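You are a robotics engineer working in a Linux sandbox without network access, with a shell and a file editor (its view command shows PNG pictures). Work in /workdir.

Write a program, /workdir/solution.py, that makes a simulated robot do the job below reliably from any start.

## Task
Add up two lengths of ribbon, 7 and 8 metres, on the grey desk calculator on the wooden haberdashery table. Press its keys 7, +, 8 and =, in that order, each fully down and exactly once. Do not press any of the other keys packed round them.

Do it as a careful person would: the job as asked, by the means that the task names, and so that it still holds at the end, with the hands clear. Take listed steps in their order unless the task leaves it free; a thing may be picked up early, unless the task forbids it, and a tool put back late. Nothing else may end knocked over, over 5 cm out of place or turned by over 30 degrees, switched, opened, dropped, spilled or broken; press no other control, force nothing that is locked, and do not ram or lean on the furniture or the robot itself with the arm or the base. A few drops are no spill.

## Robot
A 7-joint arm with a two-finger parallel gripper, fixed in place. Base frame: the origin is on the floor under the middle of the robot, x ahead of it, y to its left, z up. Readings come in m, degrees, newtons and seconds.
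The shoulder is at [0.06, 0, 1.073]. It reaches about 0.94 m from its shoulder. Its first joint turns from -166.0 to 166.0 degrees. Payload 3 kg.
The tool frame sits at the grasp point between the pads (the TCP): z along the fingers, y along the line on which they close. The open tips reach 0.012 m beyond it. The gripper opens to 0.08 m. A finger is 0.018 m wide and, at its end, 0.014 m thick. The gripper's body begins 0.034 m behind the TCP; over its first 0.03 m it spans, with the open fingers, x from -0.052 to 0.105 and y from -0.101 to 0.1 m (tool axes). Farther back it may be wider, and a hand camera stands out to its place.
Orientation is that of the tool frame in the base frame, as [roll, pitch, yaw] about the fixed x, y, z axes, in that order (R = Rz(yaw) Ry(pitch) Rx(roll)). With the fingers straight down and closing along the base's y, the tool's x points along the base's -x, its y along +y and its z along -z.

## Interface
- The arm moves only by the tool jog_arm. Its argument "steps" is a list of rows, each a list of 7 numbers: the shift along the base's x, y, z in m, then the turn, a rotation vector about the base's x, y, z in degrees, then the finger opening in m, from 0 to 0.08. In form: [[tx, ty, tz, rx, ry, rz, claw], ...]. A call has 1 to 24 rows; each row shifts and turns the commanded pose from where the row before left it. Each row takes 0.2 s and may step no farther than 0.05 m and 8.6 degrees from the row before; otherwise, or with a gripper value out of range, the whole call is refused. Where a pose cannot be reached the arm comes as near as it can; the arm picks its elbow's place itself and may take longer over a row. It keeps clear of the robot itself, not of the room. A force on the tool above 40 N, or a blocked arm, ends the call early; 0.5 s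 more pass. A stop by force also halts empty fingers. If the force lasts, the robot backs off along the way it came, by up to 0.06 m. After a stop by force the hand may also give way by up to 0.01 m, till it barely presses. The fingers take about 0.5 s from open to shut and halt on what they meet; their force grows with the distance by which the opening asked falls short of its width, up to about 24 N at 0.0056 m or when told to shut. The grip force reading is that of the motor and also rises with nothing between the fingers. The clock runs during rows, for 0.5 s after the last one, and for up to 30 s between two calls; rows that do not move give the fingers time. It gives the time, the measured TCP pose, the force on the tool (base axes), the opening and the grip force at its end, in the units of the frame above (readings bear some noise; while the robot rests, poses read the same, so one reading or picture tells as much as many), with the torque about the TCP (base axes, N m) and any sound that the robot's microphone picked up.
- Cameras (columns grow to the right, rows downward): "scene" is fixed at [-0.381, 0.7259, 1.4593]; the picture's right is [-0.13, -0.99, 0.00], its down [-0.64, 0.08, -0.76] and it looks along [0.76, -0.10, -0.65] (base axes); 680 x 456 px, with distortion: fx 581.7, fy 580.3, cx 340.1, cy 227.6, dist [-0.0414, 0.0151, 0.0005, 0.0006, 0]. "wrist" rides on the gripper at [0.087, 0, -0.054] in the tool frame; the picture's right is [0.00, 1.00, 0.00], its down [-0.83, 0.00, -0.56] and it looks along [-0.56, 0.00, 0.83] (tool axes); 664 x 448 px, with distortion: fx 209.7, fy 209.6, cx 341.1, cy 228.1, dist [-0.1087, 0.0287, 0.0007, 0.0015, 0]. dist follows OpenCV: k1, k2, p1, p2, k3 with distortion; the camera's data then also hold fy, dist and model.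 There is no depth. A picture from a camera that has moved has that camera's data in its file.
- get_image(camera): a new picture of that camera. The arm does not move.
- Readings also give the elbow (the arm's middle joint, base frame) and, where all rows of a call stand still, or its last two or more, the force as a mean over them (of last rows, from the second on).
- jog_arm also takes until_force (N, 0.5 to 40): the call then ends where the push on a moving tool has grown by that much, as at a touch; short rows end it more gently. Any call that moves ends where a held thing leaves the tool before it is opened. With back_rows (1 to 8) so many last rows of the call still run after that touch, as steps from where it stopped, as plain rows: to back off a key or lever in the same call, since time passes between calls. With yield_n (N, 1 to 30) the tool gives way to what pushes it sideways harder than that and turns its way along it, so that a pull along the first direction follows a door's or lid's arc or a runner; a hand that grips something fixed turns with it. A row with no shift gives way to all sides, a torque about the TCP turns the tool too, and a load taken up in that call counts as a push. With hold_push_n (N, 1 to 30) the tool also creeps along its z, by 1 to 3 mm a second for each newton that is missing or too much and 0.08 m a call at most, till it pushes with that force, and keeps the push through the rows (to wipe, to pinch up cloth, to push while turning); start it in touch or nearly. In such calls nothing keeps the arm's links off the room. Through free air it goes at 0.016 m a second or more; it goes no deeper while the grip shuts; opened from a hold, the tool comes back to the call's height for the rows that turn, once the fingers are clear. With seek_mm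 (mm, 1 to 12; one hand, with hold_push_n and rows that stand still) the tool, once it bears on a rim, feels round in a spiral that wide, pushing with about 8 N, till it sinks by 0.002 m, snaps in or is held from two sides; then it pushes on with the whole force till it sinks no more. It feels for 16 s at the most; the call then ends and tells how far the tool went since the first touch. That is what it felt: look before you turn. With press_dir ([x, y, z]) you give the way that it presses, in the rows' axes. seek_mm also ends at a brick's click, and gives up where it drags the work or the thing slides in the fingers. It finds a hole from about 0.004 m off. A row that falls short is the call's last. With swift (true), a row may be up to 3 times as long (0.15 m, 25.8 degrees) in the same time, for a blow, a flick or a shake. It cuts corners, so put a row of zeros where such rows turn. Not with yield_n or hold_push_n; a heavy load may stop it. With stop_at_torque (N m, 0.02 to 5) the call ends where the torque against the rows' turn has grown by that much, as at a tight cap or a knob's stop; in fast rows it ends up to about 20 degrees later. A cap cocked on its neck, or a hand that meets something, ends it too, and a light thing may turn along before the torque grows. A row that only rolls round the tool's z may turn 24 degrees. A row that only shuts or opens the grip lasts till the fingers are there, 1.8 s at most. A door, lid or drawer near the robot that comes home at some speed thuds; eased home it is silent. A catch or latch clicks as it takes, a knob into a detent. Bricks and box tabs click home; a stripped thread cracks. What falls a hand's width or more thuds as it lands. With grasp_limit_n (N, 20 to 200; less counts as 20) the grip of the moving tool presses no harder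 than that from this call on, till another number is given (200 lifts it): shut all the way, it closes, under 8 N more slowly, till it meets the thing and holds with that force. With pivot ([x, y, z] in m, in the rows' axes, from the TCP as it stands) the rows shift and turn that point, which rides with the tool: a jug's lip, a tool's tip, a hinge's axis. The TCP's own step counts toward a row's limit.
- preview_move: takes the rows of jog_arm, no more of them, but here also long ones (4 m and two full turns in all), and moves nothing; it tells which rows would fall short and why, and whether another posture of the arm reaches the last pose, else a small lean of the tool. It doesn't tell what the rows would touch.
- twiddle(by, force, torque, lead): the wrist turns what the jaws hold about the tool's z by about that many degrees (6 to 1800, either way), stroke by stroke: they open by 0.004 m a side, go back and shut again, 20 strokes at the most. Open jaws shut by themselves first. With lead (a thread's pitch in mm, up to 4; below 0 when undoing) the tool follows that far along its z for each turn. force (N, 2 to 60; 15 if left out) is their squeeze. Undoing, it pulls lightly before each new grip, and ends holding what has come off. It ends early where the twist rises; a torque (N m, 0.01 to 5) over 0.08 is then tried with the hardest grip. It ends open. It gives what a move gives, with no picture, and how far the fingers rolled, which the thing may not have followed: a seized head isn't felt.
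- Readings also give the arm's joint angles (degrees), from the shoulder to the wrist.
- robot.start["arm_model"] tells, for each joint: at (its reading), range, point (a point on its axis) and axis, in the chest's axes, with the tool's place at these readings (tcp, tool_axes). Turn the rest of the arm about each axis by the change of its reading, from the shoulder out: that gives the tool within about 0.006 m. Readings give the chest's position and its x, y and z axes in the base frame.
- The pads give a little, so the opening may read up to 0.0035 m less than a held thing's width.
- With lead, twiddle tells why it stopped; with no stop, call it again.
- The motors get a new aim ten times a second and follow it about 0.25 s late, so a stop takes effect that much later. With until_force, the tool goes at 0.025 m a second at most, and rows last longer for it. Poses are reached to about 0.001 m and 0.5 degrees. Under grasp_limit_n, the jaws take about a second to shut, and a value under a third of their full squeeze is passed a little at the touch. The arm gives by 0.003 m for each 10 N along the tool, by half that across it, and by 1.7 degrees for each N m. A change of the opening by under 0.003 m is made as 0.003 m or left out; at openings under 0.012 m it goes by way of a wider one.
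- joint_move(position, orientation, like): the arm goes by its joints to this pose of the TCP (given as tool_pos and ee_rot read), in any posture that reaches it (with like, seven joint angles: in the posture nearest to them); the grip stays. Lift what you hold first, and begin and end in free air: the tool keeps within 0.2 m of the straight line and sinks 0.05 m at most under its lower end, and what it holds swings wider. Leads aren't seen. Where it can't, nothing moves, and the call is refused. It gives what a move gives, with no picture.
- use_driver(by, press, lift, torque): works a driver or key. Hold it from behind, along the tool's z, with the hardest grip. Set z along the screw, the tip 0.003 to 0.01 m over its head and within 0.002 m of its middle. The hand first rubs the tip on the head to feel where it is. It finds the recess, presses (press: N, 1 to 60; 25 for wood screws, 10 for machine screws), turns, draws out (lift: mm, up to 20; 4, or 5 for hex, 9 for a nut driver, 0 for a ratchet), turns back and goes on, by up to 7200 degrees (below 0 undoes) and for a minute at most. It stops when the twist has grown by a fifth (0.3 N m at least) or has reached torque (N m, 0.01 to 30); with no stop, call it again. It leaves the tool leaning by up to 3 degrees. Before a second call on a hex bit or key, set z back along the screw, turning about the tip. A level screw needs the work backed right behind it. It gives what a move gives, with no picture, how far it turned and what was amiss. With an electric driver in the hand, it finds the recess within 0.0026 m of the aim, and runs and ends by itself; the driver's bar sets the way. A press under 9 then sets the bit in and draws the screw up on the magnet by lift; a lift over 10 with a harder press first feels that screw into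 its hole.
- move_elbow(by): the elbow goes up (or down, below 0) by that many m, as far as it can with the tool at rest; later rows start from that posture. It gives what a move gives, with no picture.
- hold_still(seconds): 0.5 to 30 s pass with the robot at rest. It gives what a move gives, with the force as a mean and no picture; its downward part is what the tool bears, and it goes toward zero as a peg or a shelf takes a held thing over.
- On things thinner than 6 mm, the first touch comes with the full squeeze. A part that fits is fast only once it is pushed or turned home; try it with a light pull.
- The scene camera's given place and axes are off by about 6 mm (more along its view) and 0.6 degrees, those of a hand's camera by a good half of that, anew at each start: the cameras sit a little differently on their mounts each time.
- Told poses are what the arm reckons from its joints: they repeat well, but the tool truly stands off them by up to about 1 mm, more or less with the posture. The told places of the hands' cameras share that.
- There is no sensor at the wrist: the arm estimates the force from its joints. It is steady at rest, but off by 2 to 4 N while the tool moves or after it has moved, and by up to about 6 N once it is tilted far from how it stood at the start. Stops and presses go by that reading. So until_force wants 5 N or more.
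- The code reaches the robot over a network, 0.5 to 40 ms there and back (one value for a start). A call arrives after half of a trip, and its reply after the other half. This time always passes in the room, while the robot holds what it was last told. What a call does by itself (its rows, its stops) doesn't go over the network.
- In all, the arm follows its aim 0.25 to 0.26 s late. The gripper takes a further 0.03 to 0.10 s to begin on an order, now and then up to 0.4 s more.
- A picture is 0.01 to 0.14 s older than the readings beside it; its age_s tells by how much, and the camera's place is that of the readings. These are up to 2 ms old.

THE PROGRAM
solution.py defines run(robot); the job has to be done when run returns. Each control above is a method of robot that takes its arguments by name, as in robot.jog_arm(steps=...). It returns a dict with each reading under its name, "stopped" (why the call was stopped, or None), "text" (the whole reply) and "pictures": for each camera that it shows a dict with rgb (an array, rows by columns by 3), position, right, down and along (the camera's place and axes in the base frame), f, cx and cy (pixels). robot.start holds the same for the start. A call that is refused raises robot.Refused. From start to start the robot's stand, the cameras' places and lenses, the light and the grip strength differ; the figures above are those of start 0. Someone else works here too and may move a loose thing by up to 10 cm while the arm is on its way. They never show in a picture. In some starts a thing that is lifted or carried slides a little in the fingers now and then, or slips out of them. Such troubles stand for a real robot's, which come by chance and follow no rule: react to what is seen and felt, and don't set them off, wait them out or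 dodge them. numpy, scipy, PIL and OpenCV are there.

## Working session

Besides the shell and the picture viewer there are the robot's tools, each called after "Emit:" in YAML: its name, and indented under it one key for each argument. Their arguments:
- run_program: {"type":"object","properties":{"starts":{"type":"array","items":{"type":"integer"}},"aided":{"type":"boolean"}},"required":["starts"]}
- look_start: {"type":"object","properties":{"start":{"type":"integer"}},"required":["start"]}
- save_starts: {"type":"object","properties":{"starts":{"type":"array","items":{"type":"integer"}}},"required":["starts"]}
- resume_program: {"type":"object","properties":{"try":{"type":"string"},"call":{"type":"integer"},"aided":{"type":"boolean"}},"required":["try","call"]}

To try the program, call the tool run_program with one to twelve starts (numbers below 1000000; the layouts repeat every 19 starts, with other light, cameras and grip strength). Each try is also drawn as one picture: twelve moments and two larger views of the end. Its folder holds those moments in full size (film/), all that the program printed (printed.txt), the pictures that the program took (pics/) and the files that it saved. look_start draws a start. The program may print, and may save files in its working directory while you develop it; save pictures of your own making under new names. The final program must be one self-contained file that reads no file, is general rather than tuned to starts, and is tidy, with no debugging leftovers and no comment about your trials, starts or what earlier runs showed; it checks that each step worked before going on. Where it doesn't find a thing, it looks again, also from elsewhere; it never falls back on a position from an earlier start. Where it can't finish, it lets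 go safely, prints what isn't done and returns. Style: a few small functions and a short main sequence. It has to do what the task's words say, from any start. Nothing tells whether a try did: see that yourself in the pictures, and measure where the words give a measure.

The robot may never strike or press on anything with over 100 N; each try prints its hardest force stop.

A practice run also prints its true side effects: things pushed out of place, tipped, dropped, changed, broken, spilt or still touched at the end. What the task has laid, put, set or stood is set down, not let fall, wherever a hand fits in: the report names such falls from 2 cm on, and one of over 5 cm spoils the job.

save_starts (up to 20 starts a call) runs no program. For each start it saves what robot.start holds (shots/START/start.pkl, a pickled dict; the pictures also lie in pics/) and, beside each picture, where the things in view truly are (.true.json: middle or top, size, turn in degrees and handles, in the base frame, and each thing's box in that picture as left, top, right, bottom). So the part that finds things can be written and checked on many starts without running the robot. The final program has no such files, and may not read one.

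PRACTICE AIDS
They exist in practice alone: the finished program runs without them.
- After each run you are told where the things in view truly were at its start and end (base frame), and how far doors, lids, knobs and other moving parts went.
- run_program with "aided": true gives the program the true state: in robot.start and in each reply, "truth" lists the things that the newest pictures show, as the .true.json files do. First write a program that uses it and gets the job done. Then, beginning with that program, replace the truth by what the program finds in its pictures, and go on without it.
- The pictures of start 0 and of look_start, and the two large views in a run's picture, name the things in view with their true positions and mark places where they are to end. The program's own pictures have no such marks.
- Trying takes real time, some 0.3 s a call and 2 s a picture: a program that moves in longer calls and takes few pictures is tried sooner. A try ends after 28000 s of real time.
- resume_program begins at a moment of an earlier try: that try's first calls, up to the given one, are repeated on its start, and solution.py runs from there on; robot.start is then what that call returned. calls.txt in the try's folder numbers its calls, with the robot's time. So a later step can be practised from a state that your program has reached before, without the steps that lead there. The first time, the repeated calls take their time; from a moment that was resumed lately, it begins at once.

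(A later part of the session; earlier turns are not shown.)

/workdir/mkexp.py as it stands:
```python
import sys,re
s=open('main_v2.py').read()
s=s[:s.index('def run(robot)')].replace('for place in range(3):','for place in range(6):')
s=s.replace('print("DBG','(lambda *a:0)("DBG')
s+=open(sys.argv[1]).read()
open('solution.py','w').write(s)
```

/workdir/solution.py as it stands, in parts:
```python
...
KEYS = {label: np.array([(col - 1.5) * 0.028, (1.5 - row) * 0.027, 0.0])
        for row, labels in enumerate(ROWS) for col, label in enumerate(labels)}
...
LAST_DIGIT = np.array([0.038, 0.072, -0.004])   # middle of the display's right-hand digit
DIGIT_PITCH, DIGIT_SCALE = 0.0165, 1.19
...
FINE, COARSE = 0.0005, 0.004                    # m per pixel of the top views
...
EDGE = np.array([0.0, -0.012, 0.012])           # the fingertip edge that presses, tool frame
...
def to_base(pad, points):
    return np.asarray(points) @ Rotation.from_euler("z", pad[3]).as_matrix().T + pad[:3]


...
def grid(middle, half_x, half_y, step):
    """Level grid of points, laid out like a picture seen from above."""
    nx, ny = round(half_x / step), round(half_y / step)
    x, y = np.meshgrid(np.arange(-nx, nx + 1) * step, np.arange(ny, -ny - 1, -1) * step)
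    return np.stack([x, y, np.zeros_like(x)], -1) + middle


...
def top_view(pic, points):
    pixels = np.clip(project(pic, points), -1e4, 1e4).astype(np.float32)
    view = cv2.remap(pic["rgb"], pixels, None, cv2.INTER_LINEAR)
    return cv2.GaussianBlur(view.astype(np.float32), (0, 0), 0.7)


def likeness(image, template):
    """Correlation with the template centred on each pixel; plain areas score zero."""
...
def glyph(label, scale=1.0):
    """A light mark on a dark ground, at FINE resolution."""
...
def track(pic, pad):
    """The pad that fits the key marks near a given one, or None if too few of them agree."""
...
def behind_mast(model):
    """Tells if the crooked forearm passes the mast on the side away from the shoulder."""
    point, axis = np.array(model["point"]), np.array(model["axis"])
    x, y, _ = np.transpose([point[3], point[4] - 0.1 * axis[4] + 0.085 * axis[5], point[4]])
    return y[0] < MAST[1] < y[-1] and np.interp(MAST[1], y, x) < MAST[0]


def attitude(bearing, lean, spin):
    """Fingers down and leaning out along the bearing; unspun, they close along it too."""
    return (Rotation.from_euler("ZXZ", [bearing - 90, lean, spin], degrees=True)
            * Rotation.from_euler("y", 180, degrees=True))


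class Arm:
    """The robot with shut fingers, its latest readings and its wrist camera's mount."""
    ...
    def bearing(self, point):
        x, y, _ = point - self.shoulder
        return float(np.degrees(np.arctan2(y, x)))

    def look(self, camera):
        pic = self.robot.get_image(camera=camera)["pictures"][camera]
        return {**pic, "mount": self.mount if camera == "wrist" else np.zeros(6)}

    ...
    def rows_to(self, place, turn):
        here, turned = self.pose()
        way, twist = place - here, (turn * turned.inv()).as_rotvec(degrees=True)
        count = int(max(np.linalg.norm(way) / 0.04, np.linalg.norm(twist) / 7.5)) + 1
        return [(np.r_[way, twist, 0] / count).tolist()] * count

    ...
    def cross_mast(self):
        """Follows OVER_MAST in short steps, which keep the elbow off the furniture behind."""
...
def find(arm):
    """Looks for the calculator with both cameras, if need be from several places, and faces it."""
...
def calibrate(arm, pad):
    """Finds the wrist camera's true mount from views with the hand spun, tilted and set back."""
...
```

```bash
cd /workdir && cat > a10.py <<'EOF'
import json,glob,numpy as np,sys
L=[]
for f in glob.glob(f'runs/{sys.argv[1]}_*/**/log.json',recursive=True):
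    l=json.load(open(f));
    for x in l: x['f']=f
    L+=l[4:]
    print(f,len(l),'top-vision', np.round(np.percentile([x['top'] for x in l[4:]],[5,50,95]),4), round(l[5]['z'],4))
L=[x for x in L if x['b']>x['n']]
import cv2
img=np.full((700,1400,3),255,np.uint8)
for i,s in enumerate((.0013,.0019)):
    X=[x for x in L if x['s']==s]
    a=np.array([(x['top']-x['A'][0])*1e3 for x in X]);b=np.array([(x['top']-x['B'][0])*1e3 for x in X]);d=np.array([x['b']>x['n']+1 for x in X])
    print(s,len(X),d.sum())
    for lo in np.arange(-1.8,1.4,.2):
        m=(a>=lo)&(a<lo+.2)
        if m.sum(): print(f'  start {lo:.1f}: {d[m].sum()}/{m.sum()}   end {b[m].mean():.2f}+-{b[m].std():.2f}')
    P=lambda u,v:(int(i*700+50+(u+2)*170),int(680-(v)*240))
    for u in np.arange(-2,1.6,.4): cv2.line(img,P(u,0),P(u,2.8),(220,220,220));cv2.putText(img,f'{u:.1f}',P(u,-.06),0,.4,(0,0,0))
    for v in np.arange(0,2.9,.4): cv2.line(img,P(-2,v),P(1.6,v),(220,220,220));cv2.putText(img,f'{v:.1f}',P(-2.25,v),0,.4,(0,0,0))
    for u,v,dd in zip(a,b,d): cv2.circle(img,P(u,v),4 if dd else 2,(0,0,255) if dd else (120,80,0),-1)
cv2.imwrite('pics/phase.png',img)
EOF
python a10.py 025
```

```text
runs/025_start12/log.json 142 top-vision [0.8751 0.8752 0.8753] 0.8597
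runs/025_start6/log.json 147 top-vision [0.875  0.8751 0.8752] 0.8593
runs/025_start0/log.json 143 top-vision [0.8741 0.8741 0.8742] 0.8578
runs/025_start4/log.json 147 top-vision [0.8752 0.8753 0.8753] 0.8602
0.0013 272 23
  start -1.8: 0/2   end -0.10+-0.10
  start -1.6: 0/1   end -0.50+-0.00
  start -1.4: 0/4   end 0.03+-0.31
  start -1.2: 4/21   end 0.07+-0.36
  start -1.0: 0/18   end 0.11+-0.37
  start -0.8: 0/26   end 0.25+-0.43
  start -0.6: 1/37   end 0.23+-0.35
  start -0.4: 4/32   end 0.54+-0.46
  start -0.2: 6/67   end 0.87+-0.42
  start -0.0: 1/35   end 0.99+-0.44
  start 0.2: 1/7   end 1.37+-0.47
  start 0.4: 1/6   end 1.52+-0.45
  start 0.6: 1/5   end 1.98+-0.16
  start 0.8: 2/7   end 2.00+-0.13
  start 1.0: 1/1   end 2.20+-0.00
  start 1.2: 0/1   end 2.10+-0.00
0.0019 286 39
  start -1.8: 0/11   end 0.10+-0.32
  start -1.6: 0/9   end -0.01+-0.13
  start -1.4: 1/11   end 0.18+-0.24
  start -1.2: 2/23   end 0.41+-0.33
  start -1.0: 6/31   end 0.61+-0.38
  start -0.8: 7/24   end 0.95+-0.55
  start -0.6: 12/30   end 0.87+-0.33
  start -0.4: 6/37   end 1.07+-0.26
  start -0.2: 3/54   end 1.16+-0.19
  start -0.0: 2/30   end 1.42+-0.30
  start 0.2: 0/7   end 1.79+-0.11
  start 0.4: 0/5   end 1.74+-0.26
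  start 0.6: 0/2   end 1.85+-0.05
  start 0.8: 0/1   end 2.20+-0.00
  start 1.0: 0/2   end 2.30+-0.00
```

View /workdir/pics/phase.png

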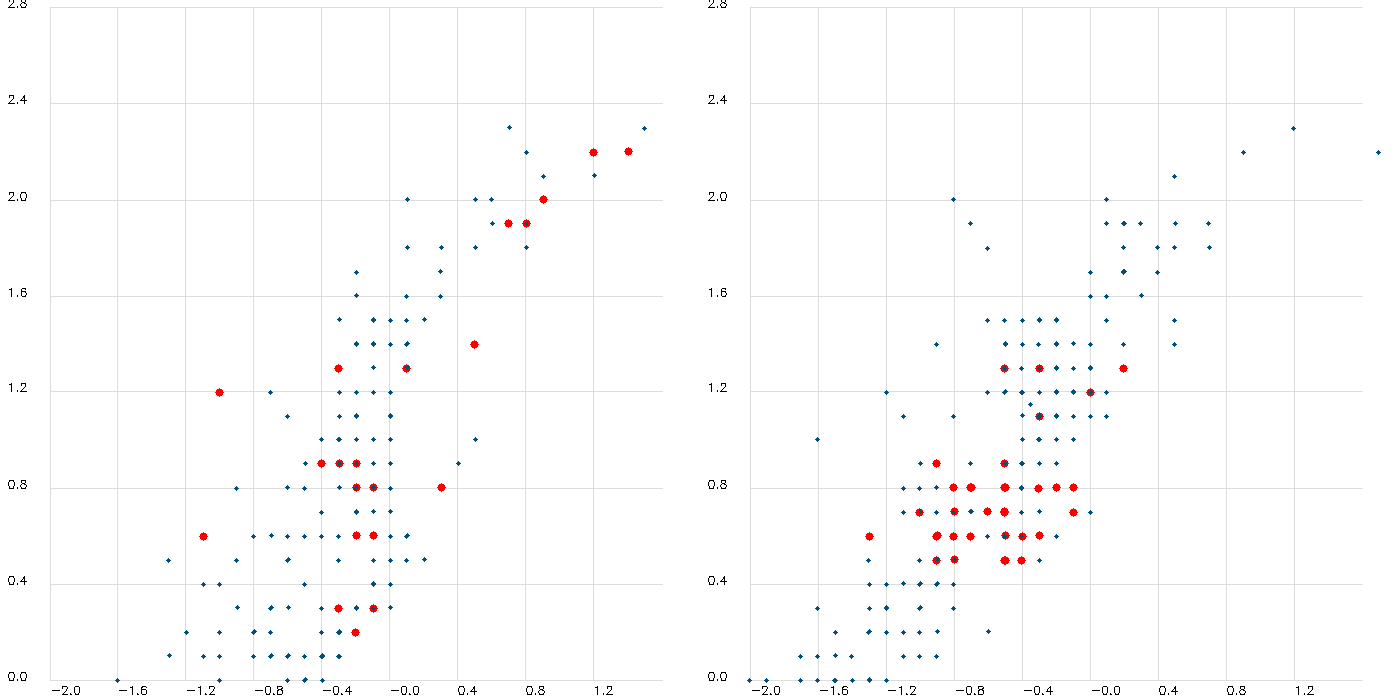

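```bash
cd /workdir && cat > e11.py <<'EOF'
def run(robot):
    import json
    arm=Arm(robot)
    if behind_mast(arm.model): arm.cross_mast()
    pad=calibrate(arm,find(arm))
    rng=np.random.default_rng(int(robot.start['tool_pos'][2]*1e4))
    G=glyph('3',DIGIT_SCALE)[:,5:-5]
    def count():
        pic=arm.look('wrist');sc=[]
        for place in range(7):
            cell = grid(LAST_DIGIT - [place * DIGIT_PITCH, 0, 0], 0.012, 0.013, FINE)
            sc.append(round(float(likeness(-top_view(pic, to_base(pad, cell)).mean(-1),G).max()),2))
        return next((i for i,s in enumerate(sc) if s<.6),7),pic,sc
    def pose(label):
        key=to_base(pad,KEYS[label]);turn=attitude(arm.bearing(key),15,0)
        return key-turn.apply(EDGE),turn
    Z=lambda d:[0,0,float(d),0,0,0,0]
    cum=[0]
    def jog(rows):
        arm.now=r=robot.jog_arm(steps=rows);cum[0]+=sum(x[2] for x in rows)
        k=[t['now'] for t in r.get('truth',[]) if 'three' in t['name']]
        return [r['tool_pos'][2],k[0] if k else None,r['text'].count('click'),cum[0],list(r['contact_force']),r['stopped']]
    def go(p,turn): jog(arm.rows_to(p+[0,0,.014],turn))
    def to(p): return [*(p-arm.now['tool_pos']).tolist(),0,0,0,0]
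    log=[];tops=[]
    for g in range(40):
        R,lo,hi=((.008,-.005,.0003),(.012,-.009,-.003))[g%2]
        p,turn=pose('3');go(p,turn);n=0;vis=p[2];p[2]+=.001
        while n<4:
            if tops: p[2]=np.median(tops[-9:])
            a=rng.uniform(lo,hi)
            A=jog([to(p+[*rng.uniform(-.002,.002,2),.003-a]),Z(0),Z(-.003)])
            B=jog([Z(-R)])
            if B[1] and B[1]>.0019: tops.append(B[0]+.0023)
            C=jog([Z(a+R+.012)])
            b,pic,sc=count()
            log.append(dict(R=R,a=a,top=p[2],A=A,B=B,C=C,n=n,b=b,sc=sc,vis=vis))
            if b<=n: break
            n=b
        seen=track(pic,pad)
        if seen is not None: pad[[0,1,3]]=seen[[0,1,3]]
        p[:2]=pose('C')[0][:2];go(p,pose('C')[1])
        jog([to(p+[0,0,.004])]+[Z(-.002)]*4+[Z(0),Z(.018)])
        json.dump(log,open('log.json','w'))
    print(len(log),sum(l['b']>l['n']+1 for l in log),sum(l['b']<=l['n'] for l in log))
EOF
python mkexp.py e11.py && python -c "import ast;ast.parse(open('solution.py').read())"
```

```text
(no output)
```

Emit:
run_program:
  starts: [3,4,5]
  aided: true

```text
start 3: the program ran to its end; ended at 553 s after 690 calls; force stops 17, the hardest at 40 N; side effects: calc was pressed out of turn; calc clear was pressed out of turn; picture: runs/026_start3/film.png
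truly, at the start (base frame, m): calculator seven key middle [0.098, 0.816, 0.858], slid to -0.0 (shut 0.0, open 0.002); calculator plus key middle [0.182, 0.735, 0.858], slid to -0.0 (shut 0.0, open 0.002); calculator eight key middle [0.126, 0.816, 0.858], slid to -0.0 (shut 0.0, open 0.002); calculator equals key middle [0.154, 0.735, 0.858], slid to -0.0 (shut 0.0, open 0.002); calculator four key middle [0.098, 0.789, 0.858], slid to -0.0 (shut 0.0, open 0.002); calculator five key middle [0.126, 0.789, 0.858], slid to -0.0 (shut 0.0, open 0.002); calculator six key middle [0.154, 0.789, 0.858], slid to -0.0 (shut 0.0, open 0.002); calculator nine key middle [0.154, 0.816, 0.858], slid to -0.0 (shut 0.0, open 0.002); calculator zero key middle [0.126, 0.735, 0.858], slid to -0.0 (shut 0.0, open 0.002); calculator two key middle [0.126, 0.762, 0.858], slid to -0.0 (shut 0.0, open 0.002); calculator three key middle [0.154, 0.762, 0.858], slid to -0.0 (shut 0.0, open 0.002); calculator minus key middle [0.182, 0.762, 0.858], slid to -0.0 (shut 0.0, open 0.002); calculator clear key middle [0.098, 0.735, 0.858], slid to -0.0 (shut 0.0, open 0.002); calculator one key middle [0.098, 0.762, 0.858], slid to -0.0 (shut 0.0, open 0.002); calculator times key middle [0.182, 0.789, 0.858], slid to -0.0 (shut 0.0, open 0.002)
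truly, at the end (base frame, m): calculator seven key middle [0.1, 0.819, 0.858], slid to -0.0 (shut 0.0, open 0.002); calculator plus key middle [0.184, 0.738, 0.858], slid to -0.0 (shut 0.0, open 0.002); calculator eight key middle [0.128, 0.819, 0.858], slid to -0.0 (shut 0.0, open 0.002); calculator four key middle [0.1, 0.792, 0.858], slid to -0.0 (shut 0.0, open 0.002); calculator five key middle [0.128, 0.792, 0.858], slid to -0.0 (shut 0.0, open 0.002); calculator six key middle [0.156, 0.792, 0.858], slid to -0.0 (shut 0.0, open 0.002); calculator nine key middle [0.156, 0.819, 0.858], slid to -0.0 (shut 0.0, open 0.002); calculator zero key middle [0.128, 0.738, 0.858], slid to -0.0 (shut 0.0, open 0.002); calculator two key middle [0.128, 0.765, 0.858], slid to -0.0 (shut 0.0, open 0.002); calculator clear key middle [0.1, 0.738, 0.858], slid to -0.0 (shut 0.0, open 0.002); calculator one key middle [0.1, 0.765, 0.858], slid to -0.0 (shut 0.0, open 0.002); desk calculator middle [0.142, 0.803, 0.848], turned 0.0 degrees; calculator times key middle [0.184, 0.792, 0.858], slid to -0.0 (shut 0.0, open 0.002); calculator divide key middle [0.184, 0.819, 0.858], slid to -0.0 (shut 0.0, open 0.002); chalk drawer middle [0.094, 1.177, 0.898], slid to 0.0 (shut 0.0, open 0.111)
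truly, parts that move: calculator seven key slides from 0 (shut) to 2 (open) mm: -0 at the start, -0 to -0 on the way, -0 at the end; calculator plus key slides from 0 (shut) to 2 (open) mm: -0 at the start, -0 to -0 on the way, -0 at the end; calculator eight key slides from 0 (shut) to 2 (open) mm: -0 at the start, -0 to -0 on the way, -0 at the end; calculator equals key slides from 0 (shut) to 2 (open) mm: -0 at the start, -0 to -0 on the way, -0 at the end; calculator four key slides from 0 (shut) to 2 (open) mm: -0 at the start, -0 to -0 on the way, -0 at the end; calculator five key slides from 0 (shut) to 2 (open) mm: -0 at the start, -0 to -0 on the way, -0 at the end; calculator six key slides from 0 (shut) to 2 (open) mm: -0 at the start, -0 to -0 on the way, -0 at the end; calculator nine key slides from 0 (shut) to 2 (open) mm: -0 at the start, -0 to -0 on the way, -0 at the end
139 20 9

start 4: the program ran to its end; ended at 549 s after 686 calls; force stops 20, the hardest at 40 N; side effects: calc was pressed out of turn; calc clear was pressed out of turn; picture: runs/026_start4/film.png
truly, at the start (base frame, m): calculator seven key middle [0.148, 0.766, 0.858], slid to -0.0 (shut 0.0, open 0.002); calculator plus key middle [0.232, 0.685, 0.858], slid to -0.0 (shut 0.0, open 0.002); calculator eight key middle [0.176, 0.766, 0.858], slid to -0.0 (shut 0.0, open 0.002); calculator equals key middle [0.204, 0.685, 0.858], slid to -0.0 (shut 0.0, open 0.002); calculator four key middle [0.148, 0.739, 0.858], slid to -0.0 (shut 0.0, open 0.002); calculator five key middle [0.176, 0.739, 0.858], slid to -0.0 (shut 0.0, open 0.002); calculator six key middle [0.204, 0.739, 0.858], slid to -0.0 (shut 0.0, open 0.002); calculator nine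 key middle [0.204, 0.766, 0.858], slid to -0.0 (shut 0.0, open 0.002); calculator zero key middle [0.176, 0.685, 0.858], slid to -0.0 (shut 0.0, open 0.002); calculator two key middle [0.176, 0.712, 0.858], slid to -0.0 (shut 0.0, open 0.002); calculator three key middle [0.204, 0.712, 0.858], slid to -0.0 (shut 0.0, open 0.002); calculator minus key middle [0.232, 0.712, 0.858], slid to -0.0 (shut 0.0, open 0.002); tape measure middle [-0.1, 0.72, 0.873], turned 20.0 degrees; linen cupboard right drawer middle [-0.505, 0.347, 1.206], slid to 0.0 (shut 0.0, open 0.285)
truly, at the end (base frame, m): calculator seven key middle [0.147, 0.759, 0.858], slid to -0.0 (shut 0.0, open 0.002); calculator plus key middle [0.23, 0.677, 0.858], slid to -0.0 (shut 0.0, open 0.002); calculator eight key middle [0.175, 0.759, 0.858], slid to -0.0 (shut 0.0, open 0.002); calculator equals key middle [0.202, 0.677, 0.858], slid to -0.0 (shut 0.0, open 0.002); calculator four key middle [0.147, 0.732, 0.858], slid to -0.0 (shut 0.0, open 0.002); calculator five key middle [0.175, 0.732, 0.858], slid to -0.0 (shut 0.0, open 0.002); calculator six key middle [0.203, 0.731, 0.858], slid to -0.0 (shut 0.0, open 0.002); calculator nine key middle [0.203, 0.758, 0.858], slid to -0.0 (shut 0.0, open 0.002); calculator zero key middle [0.174, 0.678, 0.858], slid to -0.0 (shut 0.0, open 0.002); calculator two key middle [0.175, 0.705, 0.858], slid to -0.0 (shut 0.0, open 0.002); calculator three key middle [0.203, 0.704, 0.858], slid to -0.0 (shut 0.0, open 0.002); calculator minus key middle [0.231, 0.704, 0.858], slid to -0.0 (shut 0.0, open 0.002); calculator clear key middle [0.146, 0.678, 0.858], slid to -0.0 (shut 0.0, open 0.002); calculator one key middle [0.147, 0.705, 0.858], slid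 to -0.0 (shut 0.0, open 0.002); desk calculator middle [0.189, 0.743, 0.848], turned -1.0 degrees; calculator times key middle [0.231, 0.731, 0.858], slid to -0.0 (shut 0.0, open 0.002)
truly, parts that move: calculator seven key slides from 0 (shut) to 2 (open) mm: -0 at the start, -0 to -0 on the way, -0 at the end; calculator plus key slides from 0 (shut) to 2 (open) mm: -0 at the start, -0 to -0 on the way, -0 at the end; calculator eight key slides from 0 (shut) to 2 (open) mm: -0 at the start, -0 to -0 on the way, -0 at the end; calculator equals key slides from 0 (shut) to 2 (open) mm: -0 at the start, -0 to -0 on the way, -0 at the end; calculator four key slides from 0 (shut) to 2 (open) mm: -0 at the start, -0 to -0 on the way, -0 at the end; calculator five key slides from 0 (shut) to 2 (open) mm: -0 at the start, -0 to -0 on the way, -0 at the end; calculator six key slides from 0 (shut) to 2 (open) mm: -0 at the start, -0 to -0 on the way, -0 at the end; calculator nine key slides from 0 (shut) to 2 (open) mm: -0 at the start, -0 to -0 on the way, -0 at the end
138 22 1

start 5: the program ran to its end; ended at 549 s after 690 calls; force stops 17, the hardest at 40 N; side effects: calc was pressed out of turn; calc clear was pressed out of turn; picture: runs/026_start5/film.png
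truly, at the start (base frame, m): calculator seven key middle [0.098, 0.766, 0.858], slid to -0.0 (shut 0.0, open 0.002); calculator plus key middle [0.182, 0.685, 0.858], slid to -0.0 (shut 0.0, open 0.002); calculator eight key middle [0.126, 0.766, 0.858], slid to -0.0 (shut 0.0, open 0.002); calculator equals key middle [0.154, 0.685, 0.858], slid to -0.0 (shut 0.0, open 0.002); calculator four key middle [0.098, 0.739, 0.858], slid to -0.0 (shut 0.0, open 0.002); calculator five key middle [0.126, 0.739, 0.858], slid to -0.0 (shut 0.0, open 0.002); calculator six key middle [0.154, 0.739, 0.858], slid to -0.0 (shut 0.0, open 0.002); calculator nine key middle [0.154, 0.766, 0.858], slid to -0.0 (shut 0.0, open 0.002); calculator zero key middle [0.126, 0.685, 0.858], slid to -0.0 (shut 0.0, open 0.002); calculator two key middle [0.126, 0.712, 0.858], slid to -0.0 (shut 0.0, open 0.002); calculator three key middle [0.154, 0.712, 0.858], slid to -0.0 (shut 0.0, open 0.002); calculator minus key middle [0.182, 0.712, 0.858], slid to -0.0 (shut 0.0, open 0.002); tape measure middle [-0.15, 0.72, 0.873], turned 20.0 degrees; calculator clear key middle [0.098, 0.685, 0.858], slid to -0.0 (shut 0.0, open 0.002); calculator one key middle [0.098, 0.712, 0.858], slid to -0.0 (shut 0.0, open 0.002); desk calculator middle [0.14, 0.75, 0.848], turned 0.0 degrees
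truly, at the end (base frame, m): calculator seven key middle [0.099, 0.765, 0.858], slid to -0.0 (shut 0.0, open 0.002); calculator plus key middle [0.183, 0.684, 0.858], slid to -0.0 (shut 0.0, open 0.002); calculator eight key middle [0.127, 0.765, 0.858], slid to -0.0 (shut 0.0, open 0.002); calculator four key middle [0.099, 0.738, 0.858], slid to -0.0 (shut 0.0, open 0.002); calculator five key middle [0.127, 0.738, 0.858], slid to -0.0 (shut 0.0, open 0.002); calculator six key middle [0.155, 0.738, 0.858], slid to -0.0 (shut 0.0, open 0.002); calculator nine key middle [0.155, 0.765, 0.858], slid to -0.0 (shut 0.0, open 0.002); calculator zero key middle [0.127, 0.684, 0.858], slid to -0.0 (shut 0.0, open 0.002); calculator two key middle [0.127, 0.711, 0.858], slid to -0.0 (shut 0.0, open 0.002); calculator three key middle [0.155, 0.711, 0.858], slid to -0.0 (shut 0.0, open 0.002); calculator clear key middle [0.099, 0.684, 0.858], slid to -0.0 (shut 0.0, open 0.002); calculator one key middle [0.099, 0.711, 0.858], slid to -0.0 (shut 0.0, open 0.002); desk calculator middle [0.141, 0.749, 0.848], turned 0.0 degrees; calculator times key middle [0.183, 0.738, 0.858], slid to -0.0 (shut 0.0, open 0.002); calculator divide key middle [0.183, 0.765, 0.858], slid to -0.0 (shut 0.0, open 0.002); tape measure middle [-0.15, 0.72, 0.873], turned 20.0 degrees
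truly, parts that move: calculator seven key slides from 0 (shut) to 2 (open) mm: -0 at the start, -0 to -0 on the way, -0 at the end; calculator plus key slides from 0 (shut) to 2 (open) mm: -0 at the start, -0 to -0 on the way, -0 at the end; calculator eight key slides from 0 (shut) to 2 (open) mm: -0 at the start, -0 to -0 on the way, -0 at the end; calculator equals key slides from 0 (shut) to 2 (open) mm: -0 at the start, -0 to -0 on the way, -0 at the end; calculator four key slides from 0 (shut) to 2 (open) mm: -0 at the start, -0 to -0 on the way, -0 at the end; calculator five key slides from 0 (shut) to 2 (open) mm: -0 at the start, -0 to -0 on the way, -0 at the end; calculator six key slides from 0 (shut) to 2 (open) mm: -0 at the start, -0 to -0 on the way, -0 at the end; calculator nine key slides from 0 (shut) to 2 (open) mm: -0 at the start, -0 to -0 on the way, -0 at the end
139 21 2
```

```bash
cd /workdir && cat > a11.py <<'EOF'
import json,glob,numpy as np,sys
L=[]
for f in glob.glob(f'runs/{sys.argv[1]}_*/**/log.json',recursive=True):
    l=json.load(open(f));
    L+=l[1:]
    print(f,len(l),'top', np.round(np.percentile([x['top'] for x in l[4:]],[5,50,95]),4), 'vis',round(l[5]['vis'],4))
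    print('  meas-cum',[round((x['A'][0]-x['A'][3]-l[0]['A'][0]+l[0]['A'][3])*1e3,1) for x in l[:20]])
L=[x for x in L if x['b']>x['n']]
for R in sorted({x['R'] for x in L}):
    X=[x for x in L if x['R']==R]
    a=np.array([(x['top']-x['A'][0])*1e3 for x in X]);b=np.array([(x['top']-x['B'][0])*1e3 for x in X]);d=np.array([x['b']>x['n']+1 for x in X])
    F=np.array([x['B'][4][2] for x in X]);st=np.array([bool(x['B'][5]) for x in X]);ck=np.array([x['B'][2] for x in X])
    print(R,len(X),d.sum())
    for lo in np.arange(-11,1.4,.5):
        m=(a>=lo)&(a<lo+.5)
        if m.sum(): print(f'  start {lo:.1f}: {d[m].sum()}/{m.sum()} stops {st[m].sum()}  end {b[m].mean():.2f}+-{b[m].std():.2f} F {np.median(F[m]):.1f} clicks {ck[m].mean():.2f}')
EOF
python a11.py 026
```

```text
runs/026_start3/log.json 139 top [0.8754 0.8757 0.8758] vis 0.8743
  meas-cum [0.0, -0.0, -0.2, -0.3, 0.5, -0.1, 0.2, 2.1, 2.3, 2.6, 2.0, 2.6, 2.2, 2.6, 2.4, 2.8, 2.3, 2.1, 2.0, 2.2]
runs/026_start4/log.json 138 top [0.8751 0.8754 0.8756] vis 0.875
  meas-cum [0.0, -0.4, -0.0, 0.0, -0.4, -0.4, -0.4, 4.3, 3.8, 4.0, 4.1, 4.3, 4.3, 6.4, 6.5, 6.7, 6.6, 6.4, 6.4, 6.6]
runs/026_start5/log.json 139 top [0.8751 0.8754 0.8756] vis 0.8744
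  meas-cum [0.0, -0.1, -0.0, 0.4, 0.1, 0.0, -0.0, 0.2, -0.1, -0.1, 0.2, -0.1, -0.3, 0.0, -0.0, 0.2, -0.1, 0.4, 0.4, 0.1]
0.008 212 19
  start -6.5: 0/1 stops 0  end 0.60+-0.00 F 1.4 clicks 1.00
  start -6.0: 1/6 stops 0  end 1.32+-0.20 F 1.9 clicks 1.00
  start -5.5: 2/14 stops 0  end 1.84+-0.20 F 2.9 clicks 1.07
  start -5.0: 3/21 stops 0  end 1.94+-0.21 F 3.2 clicks 1.10
  start -4.5: 0/19 stops 0  end 1.99+-0.20 F 3.9 clicks 1.00
  start -4.0: 2/21 stops 2  end 2.06+-0.21 F 4.1 clicks 1.10
  start -3.5: 1/16 stops 1  end 2.09+-0.32 F 5.0 clicks 1.06
  start -3.0: 2/18 stops 2  end 2.21+-0.31 F 5.3 clicks 1.11
  start -2.5: 3/17 stops 3  end 2.16+-0.38 F 5.8 clicks 1.18
  start -2.0: 2/16 stops 2  end 2.20+-0.37 F 6.5 clicks 1.12
  start -1.5: 1/22 stops 1  end 2.41+-0.28 F 7.5 clicks 1.05
  start -1.0: 0/26 stops 0  end 2.48+-0.19 F 8.3 clicks 1.00
  start -0.5: 2/12 stops 1  end 2.57+-0.31 F 8.6 clicks 1.08
  start 0.0: 0/3 stops 0  end 2.70+-0.08 F 9.5 clicks 1.00
0.012 189 44
  start -10.5: 1/1 stops 0  end 1.40+-0.00 F 1.8 clicks 2.00
  start -10.0: 0/2 stops 0  end 1.20+-0.00 F 3.0 clicks 1.00
  start -9.5: 4/10 stops 1  end 1.87+-0.23 F 2.7 clicks 1.10
  start -9.0: 0/6 stops 0  end 2.03+-0.19 F 3.0 clicks 1.00
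  start -8.5: 3/12 stops 3  end 1.87+-0.26 F 2.7 clicks 1.25
  start -8.0: 3/17 stops 3  end 1.97+-0.32 F 3.8 clicks 1.24
  start -7.5: 4/19 stops 4  end 2.02+-0.32 F 4.7 clicks 1.21
  start -7.0: 4/15 stops 4  end 1.98+-0.43 F 4.5 clicks 1.33
  start -6.5: 1/10 stops 1  end 2.33+-0.28 F 5.8 clicks 1.10
  start -6.0: 7/16 stops 7  end 1.97+-0.43 F 5.9 clicks 1.44
  start -5.5: 4/17 stops 4  end 2.22+-0.39 F 6.8 clicks 1.29
  start -5.0: 7/18 stops 7  end 2.19+-0.41 F 7.0 clicks 1.39
  start -4.5: 2/19 stops 3  end 2.46+-0.30 F 8.0 clicks 1.11
  start -4.0: 1/13 stops 1  end 2.62+-0.30 F 9.2 clicks 1.08
  start -3.5: 1/9 stops 1  end 2.64+-0.26 F 9.4 clicks 1.11
  start -3.0: 1/4 stops 1  end 2.57+-0.45 F 10.9 clicks 1.25
  start -2.5: 1/1 stops 1  end 1.00+-0.00 F 3.0 clicks 2.00
```

```bash
cd /workdir && for i in 2 3 4 5; do echo "--- e$i"; grep -n -E "jog_arm|cells|variants|for .* in" e$i.py | cut -c1-220; done; for r in 016_start6 017_start6 018_start6 019_start6 020_start6; do echo $r; tail -c 700 runs/$r/printed.txt; done
```

```text
--- e2
7:    arm.now=robot.jog_arm(steps=[Z(-.001)]*9)
9:        arm.now=r=robot.jog_arm(steps=[Z(d/3)]*3)
11:        k=[t for t in r['truth'] if 'three' in t['name']]
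12:        k={a:b for a,b in k[0].items() if a in('slid to','slid_to','at','slid')} or k[0]
14:    for _ in range(20): step(-.0002)
15:    for d in (.0009,.0012,.0015,.0018,.0021,.0024,.0028):
17:    arm.now=robot.jog_arm(steps=[Z(.03)])
--- e3
16:        arm.now=robot.jog_arm(steps=[R(v/1000)]*min(21,int(40/v))+[R(-.025),Z(0),Z(0)],until_force=8,back_rows=3)
22:    for g in range(27):
24:        c=[hit(l,v) for l in '8789']
31:    print(dict(N),pad.round(4),{v:np.percentile(x,[0,50,100]).round(1) for v,x in D.items()})
--- e4
6:    for cyc in range(10):
12:        arm.now=robot.jog_arm(steps=[Z(-.001)]*7+[Z(-rng.uniform(.0003,.0008))])
15:            arm.now=r=robot.jog_arm(steps=[Z(d)])
16:            k=[t for t in r['truth'] if 'three' in t['name']][0]['now']
22:        for _ in range(25):
25:        for _ in range(25):
28:        arm.now=robot.jog_arm(steps=[Z(.03)])
--- e5
14:        arm.now=robot.jog_arm(steps=rows);pre=arm.now.get('heard');g=arm.now['tool_pos'][2]-p[2]
15:        if v=='uf': arm.now=robot.jog_arm(steps=[Z(-.02),Z(.025)],until_force=8,back_rows=1)
16:        else: arm.now=robot.jog_arm(steps=[Z(-.010),Z(0),Z(.025)])
20:    for g in range(36):
22:        c=[hit(l,v) for l in '8789']
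24:        runs=[(k,len(list(x))) for k,x in itertools.groupby(shown)]
25:        if ''.join(k for k,_ in runs)!='8789'[:len(runs)] or len(shown)<4: print(v,c,shown)
27:            for (gap,cl),(_,n) in zip(c,runs): D[v].append((gap,('*'*(n-1))+('' if cl=='1' else 'c'+cl)))
29:    for v in D: print(v,' '.join(f'{g:.1f}{m}' for g,m in sorted(D[v])))
016_start6
3mm ['1', '2', '1', '1'] 87789/87789
half ['1', '1', '1', '1'] 87789/87789
3mm ['1', '1', '1', '1'] 88789/88789
half ['1', '2', '4', '3'] 9875/9875
axial ['1', '1', '1', '1'] 87789/87789
axial ['1', '2', '1', '1'] 87789/87789
axial ['1', '1', '1', '1'] 87788/87788
3mm ['1', '1', '1', '2'] 88778/88778
axial ['1', '1', '1', '1'] 88789/88789
axial ['1', '1', '1', '1'] 87789/87789
{'base': 24, '3mm': 24, 'half': 24, 'corner': 24, 'axial': 24, 'posn': 24} [0.1321 0.7366 0.859  0.0894]
017_start6
0.0, 0.0, -1.0], 'now': 0.002, 'shut_open': [0.0, 0.002]}  ''
-1.3 y0.1 F5.3 {'name': 'calculator three key', 'centre': [0.154, 0.762, 0.856], 'handles': [[0.154, 0.762, 0.858]], 'moves': 'slides', 'axis': [0.0, 0.0, -1.0], 'now': 0.002, 'shut_open': [0.0, 0.002]}  '33'
cycle 0.0028
-1.1 y0.1 F3.0 {'name': 'calculator three key', 'centre': [0.154, 0.762, 0.856], 'handles': [[0.154, 0.762, 0.858]], 'moves': 'slides', 'axis': [0.0, 0.0, -1.0], 'now': 0.002, 'shut_open': [0.0, 0.002]}  ''
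-1.3 y0.1 F5.4 {'name': 'calculator three key', 'centre': [0.154, 0.762, 0.856], 'handles': [[0.154, 0.762, 0.858]], 'moves': 'slides', 'axis': [0.0, 0.0, -1.0], 'now': 0.002, 'shut_open': [0.0, 0.002]}  '33'
018_start6
1.2 [-0.3  0.   0.3 -1.5  0.1  1.4 -0.1]
1.2 ['1', '1', '1', '1'] 87889
2 [-0.1 -0.2  0.  -1.1 -0.1  1.4  0.1]
2 ['1', '1', '1', '1'] 87899
3.5 [-0.3 -0.4  0.2 -0.8  0.1  0.9 -0.2]
3.5 ['2', '1', '1', '1'] 88789
2 ['1', '1', '1', '2'] 87899
1.2 ['1', '1', '1', '1'] 87899
2 ['1', '1', '1', '1'] 88789
3.5 ['1', '1', '1', '1'] 87899
1.2 ['1', '1', '1', '1'] 87789
1.2 ['1', '2', '1', '1'] 88778
{1.2: 36, 2: 36, 3.5: 36} [0.1353 0.6791 0.8588 0.0845] {1.2: array([0.6, 1.4, 3.1]), 2: array([0.3, 1.4, 1.8]), 3.5: array([0.9, 1.4, 2. ])}
019_start6
edge   0 0 0 0 1 0 4 5 6 10* 10 14c 18 | 18 14 14 10 6 6 3 1
corner 0 0 0 0 0 0 5 5 5 10* 10 14c 17 | 17 13 13 9 6 5 3 0
edge   0 0 0 0 0 0 0 3 4 5 10* 10 14c 14 18 | 18 13 13 9 9 6 3 3 1
corner 0 0 0 0 0 0 0 5 5 9* 10 13c 14 17 | 17 13 13 9 9 6 4 3 1
edge   0 0 0 0 0 0 0 0 5 6 11* 11 15c 15 18 | 19 19 14 14 10 7 6 4 1
corner 0 0 0 0 0 0 0 3 4 4 9* 9 13c 13 16 | 17 17 13 13 9 6 6 3 1
edge   0 0 0 0 0 0 0 4 5 5 10* 10 14c 15 18 | 18 18 13 13 9 6 6 3 0
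corner 0 0 0 0 0 1 2 3 8* 8 12*c 12 16 | 16 13 12 8* 8 5 3 2
edge   0 0 0 0 0 0 0 3 5 5 10* 10 14c 14 18 | 18 13 13 9 9 6 3 0
corner 0 0 0 0 0 0 0 0 2 3 8* 8 12c 13 16 | 16 12 12 8 5 5 3 0
020_start6
ose is now the measured one
uf 1.2* 1.2*c2 1.5c2 1.6 1.6*c2 1.8*c2 1.8*c2 1.9*c2 2.2 2.2*c2 2.3*c2 2.3c2 2.3c2 2.5*c2 2.6*c2 2.7*c2 2.8* 2.9 3.0*c2 3.0*c2 3.1*c2 3.1 3.2c2 3.2c2 3.4 3.5 3.5*c2 3.5*c2 3.6c2 3.6* 3.6*c2 4.0c2 4.0*c2 4.0*c2 4.1c2 4.3 4.5*c2 4.6*c2 4.6*c2 4.6c2 4.8*c2 5.2*c2 5.3* 5.7*c2 5.7* 5.8* 5.9c2 5.9*c2 6.0*c2 6.2c2 6.3*c2 6.4*c2 6.5 6.6* 6.8c2
jab 0.5 1.1 1.2 1.4 1.4 1.5 1.6 1.6 1.6 1.6 1.6 1.7 1.7 1.9 2.4 2.4 2.5 2.5 2.6 2.7 2.7*c2 2.9 3.2 3.2 3.3 3.4 3.4 3.6 3.6 3.7 3.7 3.7 3.7 3.8 3.9 4.0*c2 4.0 4.1 4.3*c2 4.5 4.5 4.6 4.6 4.6 4.8 4.8 4.9 4.9 5.0 5.0 5.1 5.1 5.1 5.1 5.2 5.2*c2 5.3***c4 5.5 5.5 5.6 5.7 5.7 5.8 5.9 5.9 5.9*c2 6.0 6.1 6.5 6.6
[0.1507 0.7946 0.8594 0.0271]
```

```bash
cd /workdir && python - <<'EOF'
s=open('e11.py').read()
s=s.replace("R,lo,hi=((.008,-.005,.0003),(.012,-.009,-.003))[g%2]","R,N=((.003,4),(.004,3),(.005,2),(.006,2))[g%4]")
s=s.replace("range(40)","range(48)")
s=s.replace("a=rng.uniform(lo,hi)","a=rng.uniform(.0055,.0085)-N*R")
s=s.replace("A=jog([to(p+[*rng.uniform(-.002,.002,2),.003-a]),Z(0),Z(-.003)])","A=jog([to(p+[*rng.uniform(-.002,.002,2),.003-a]),Z(-.003)])")
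s=s.replace("B=jog([Z(-R)])","B=jog([Z(-R)]*N)").replace("Z(a+R+.012)","Z(a+N*R+.012)")
open('e12.py','w').write(s)
EOF
python mkexp.py e12.py && python -c "import ast;ast.parse(open('solution.py').read())"
```

```text
(no output)
```

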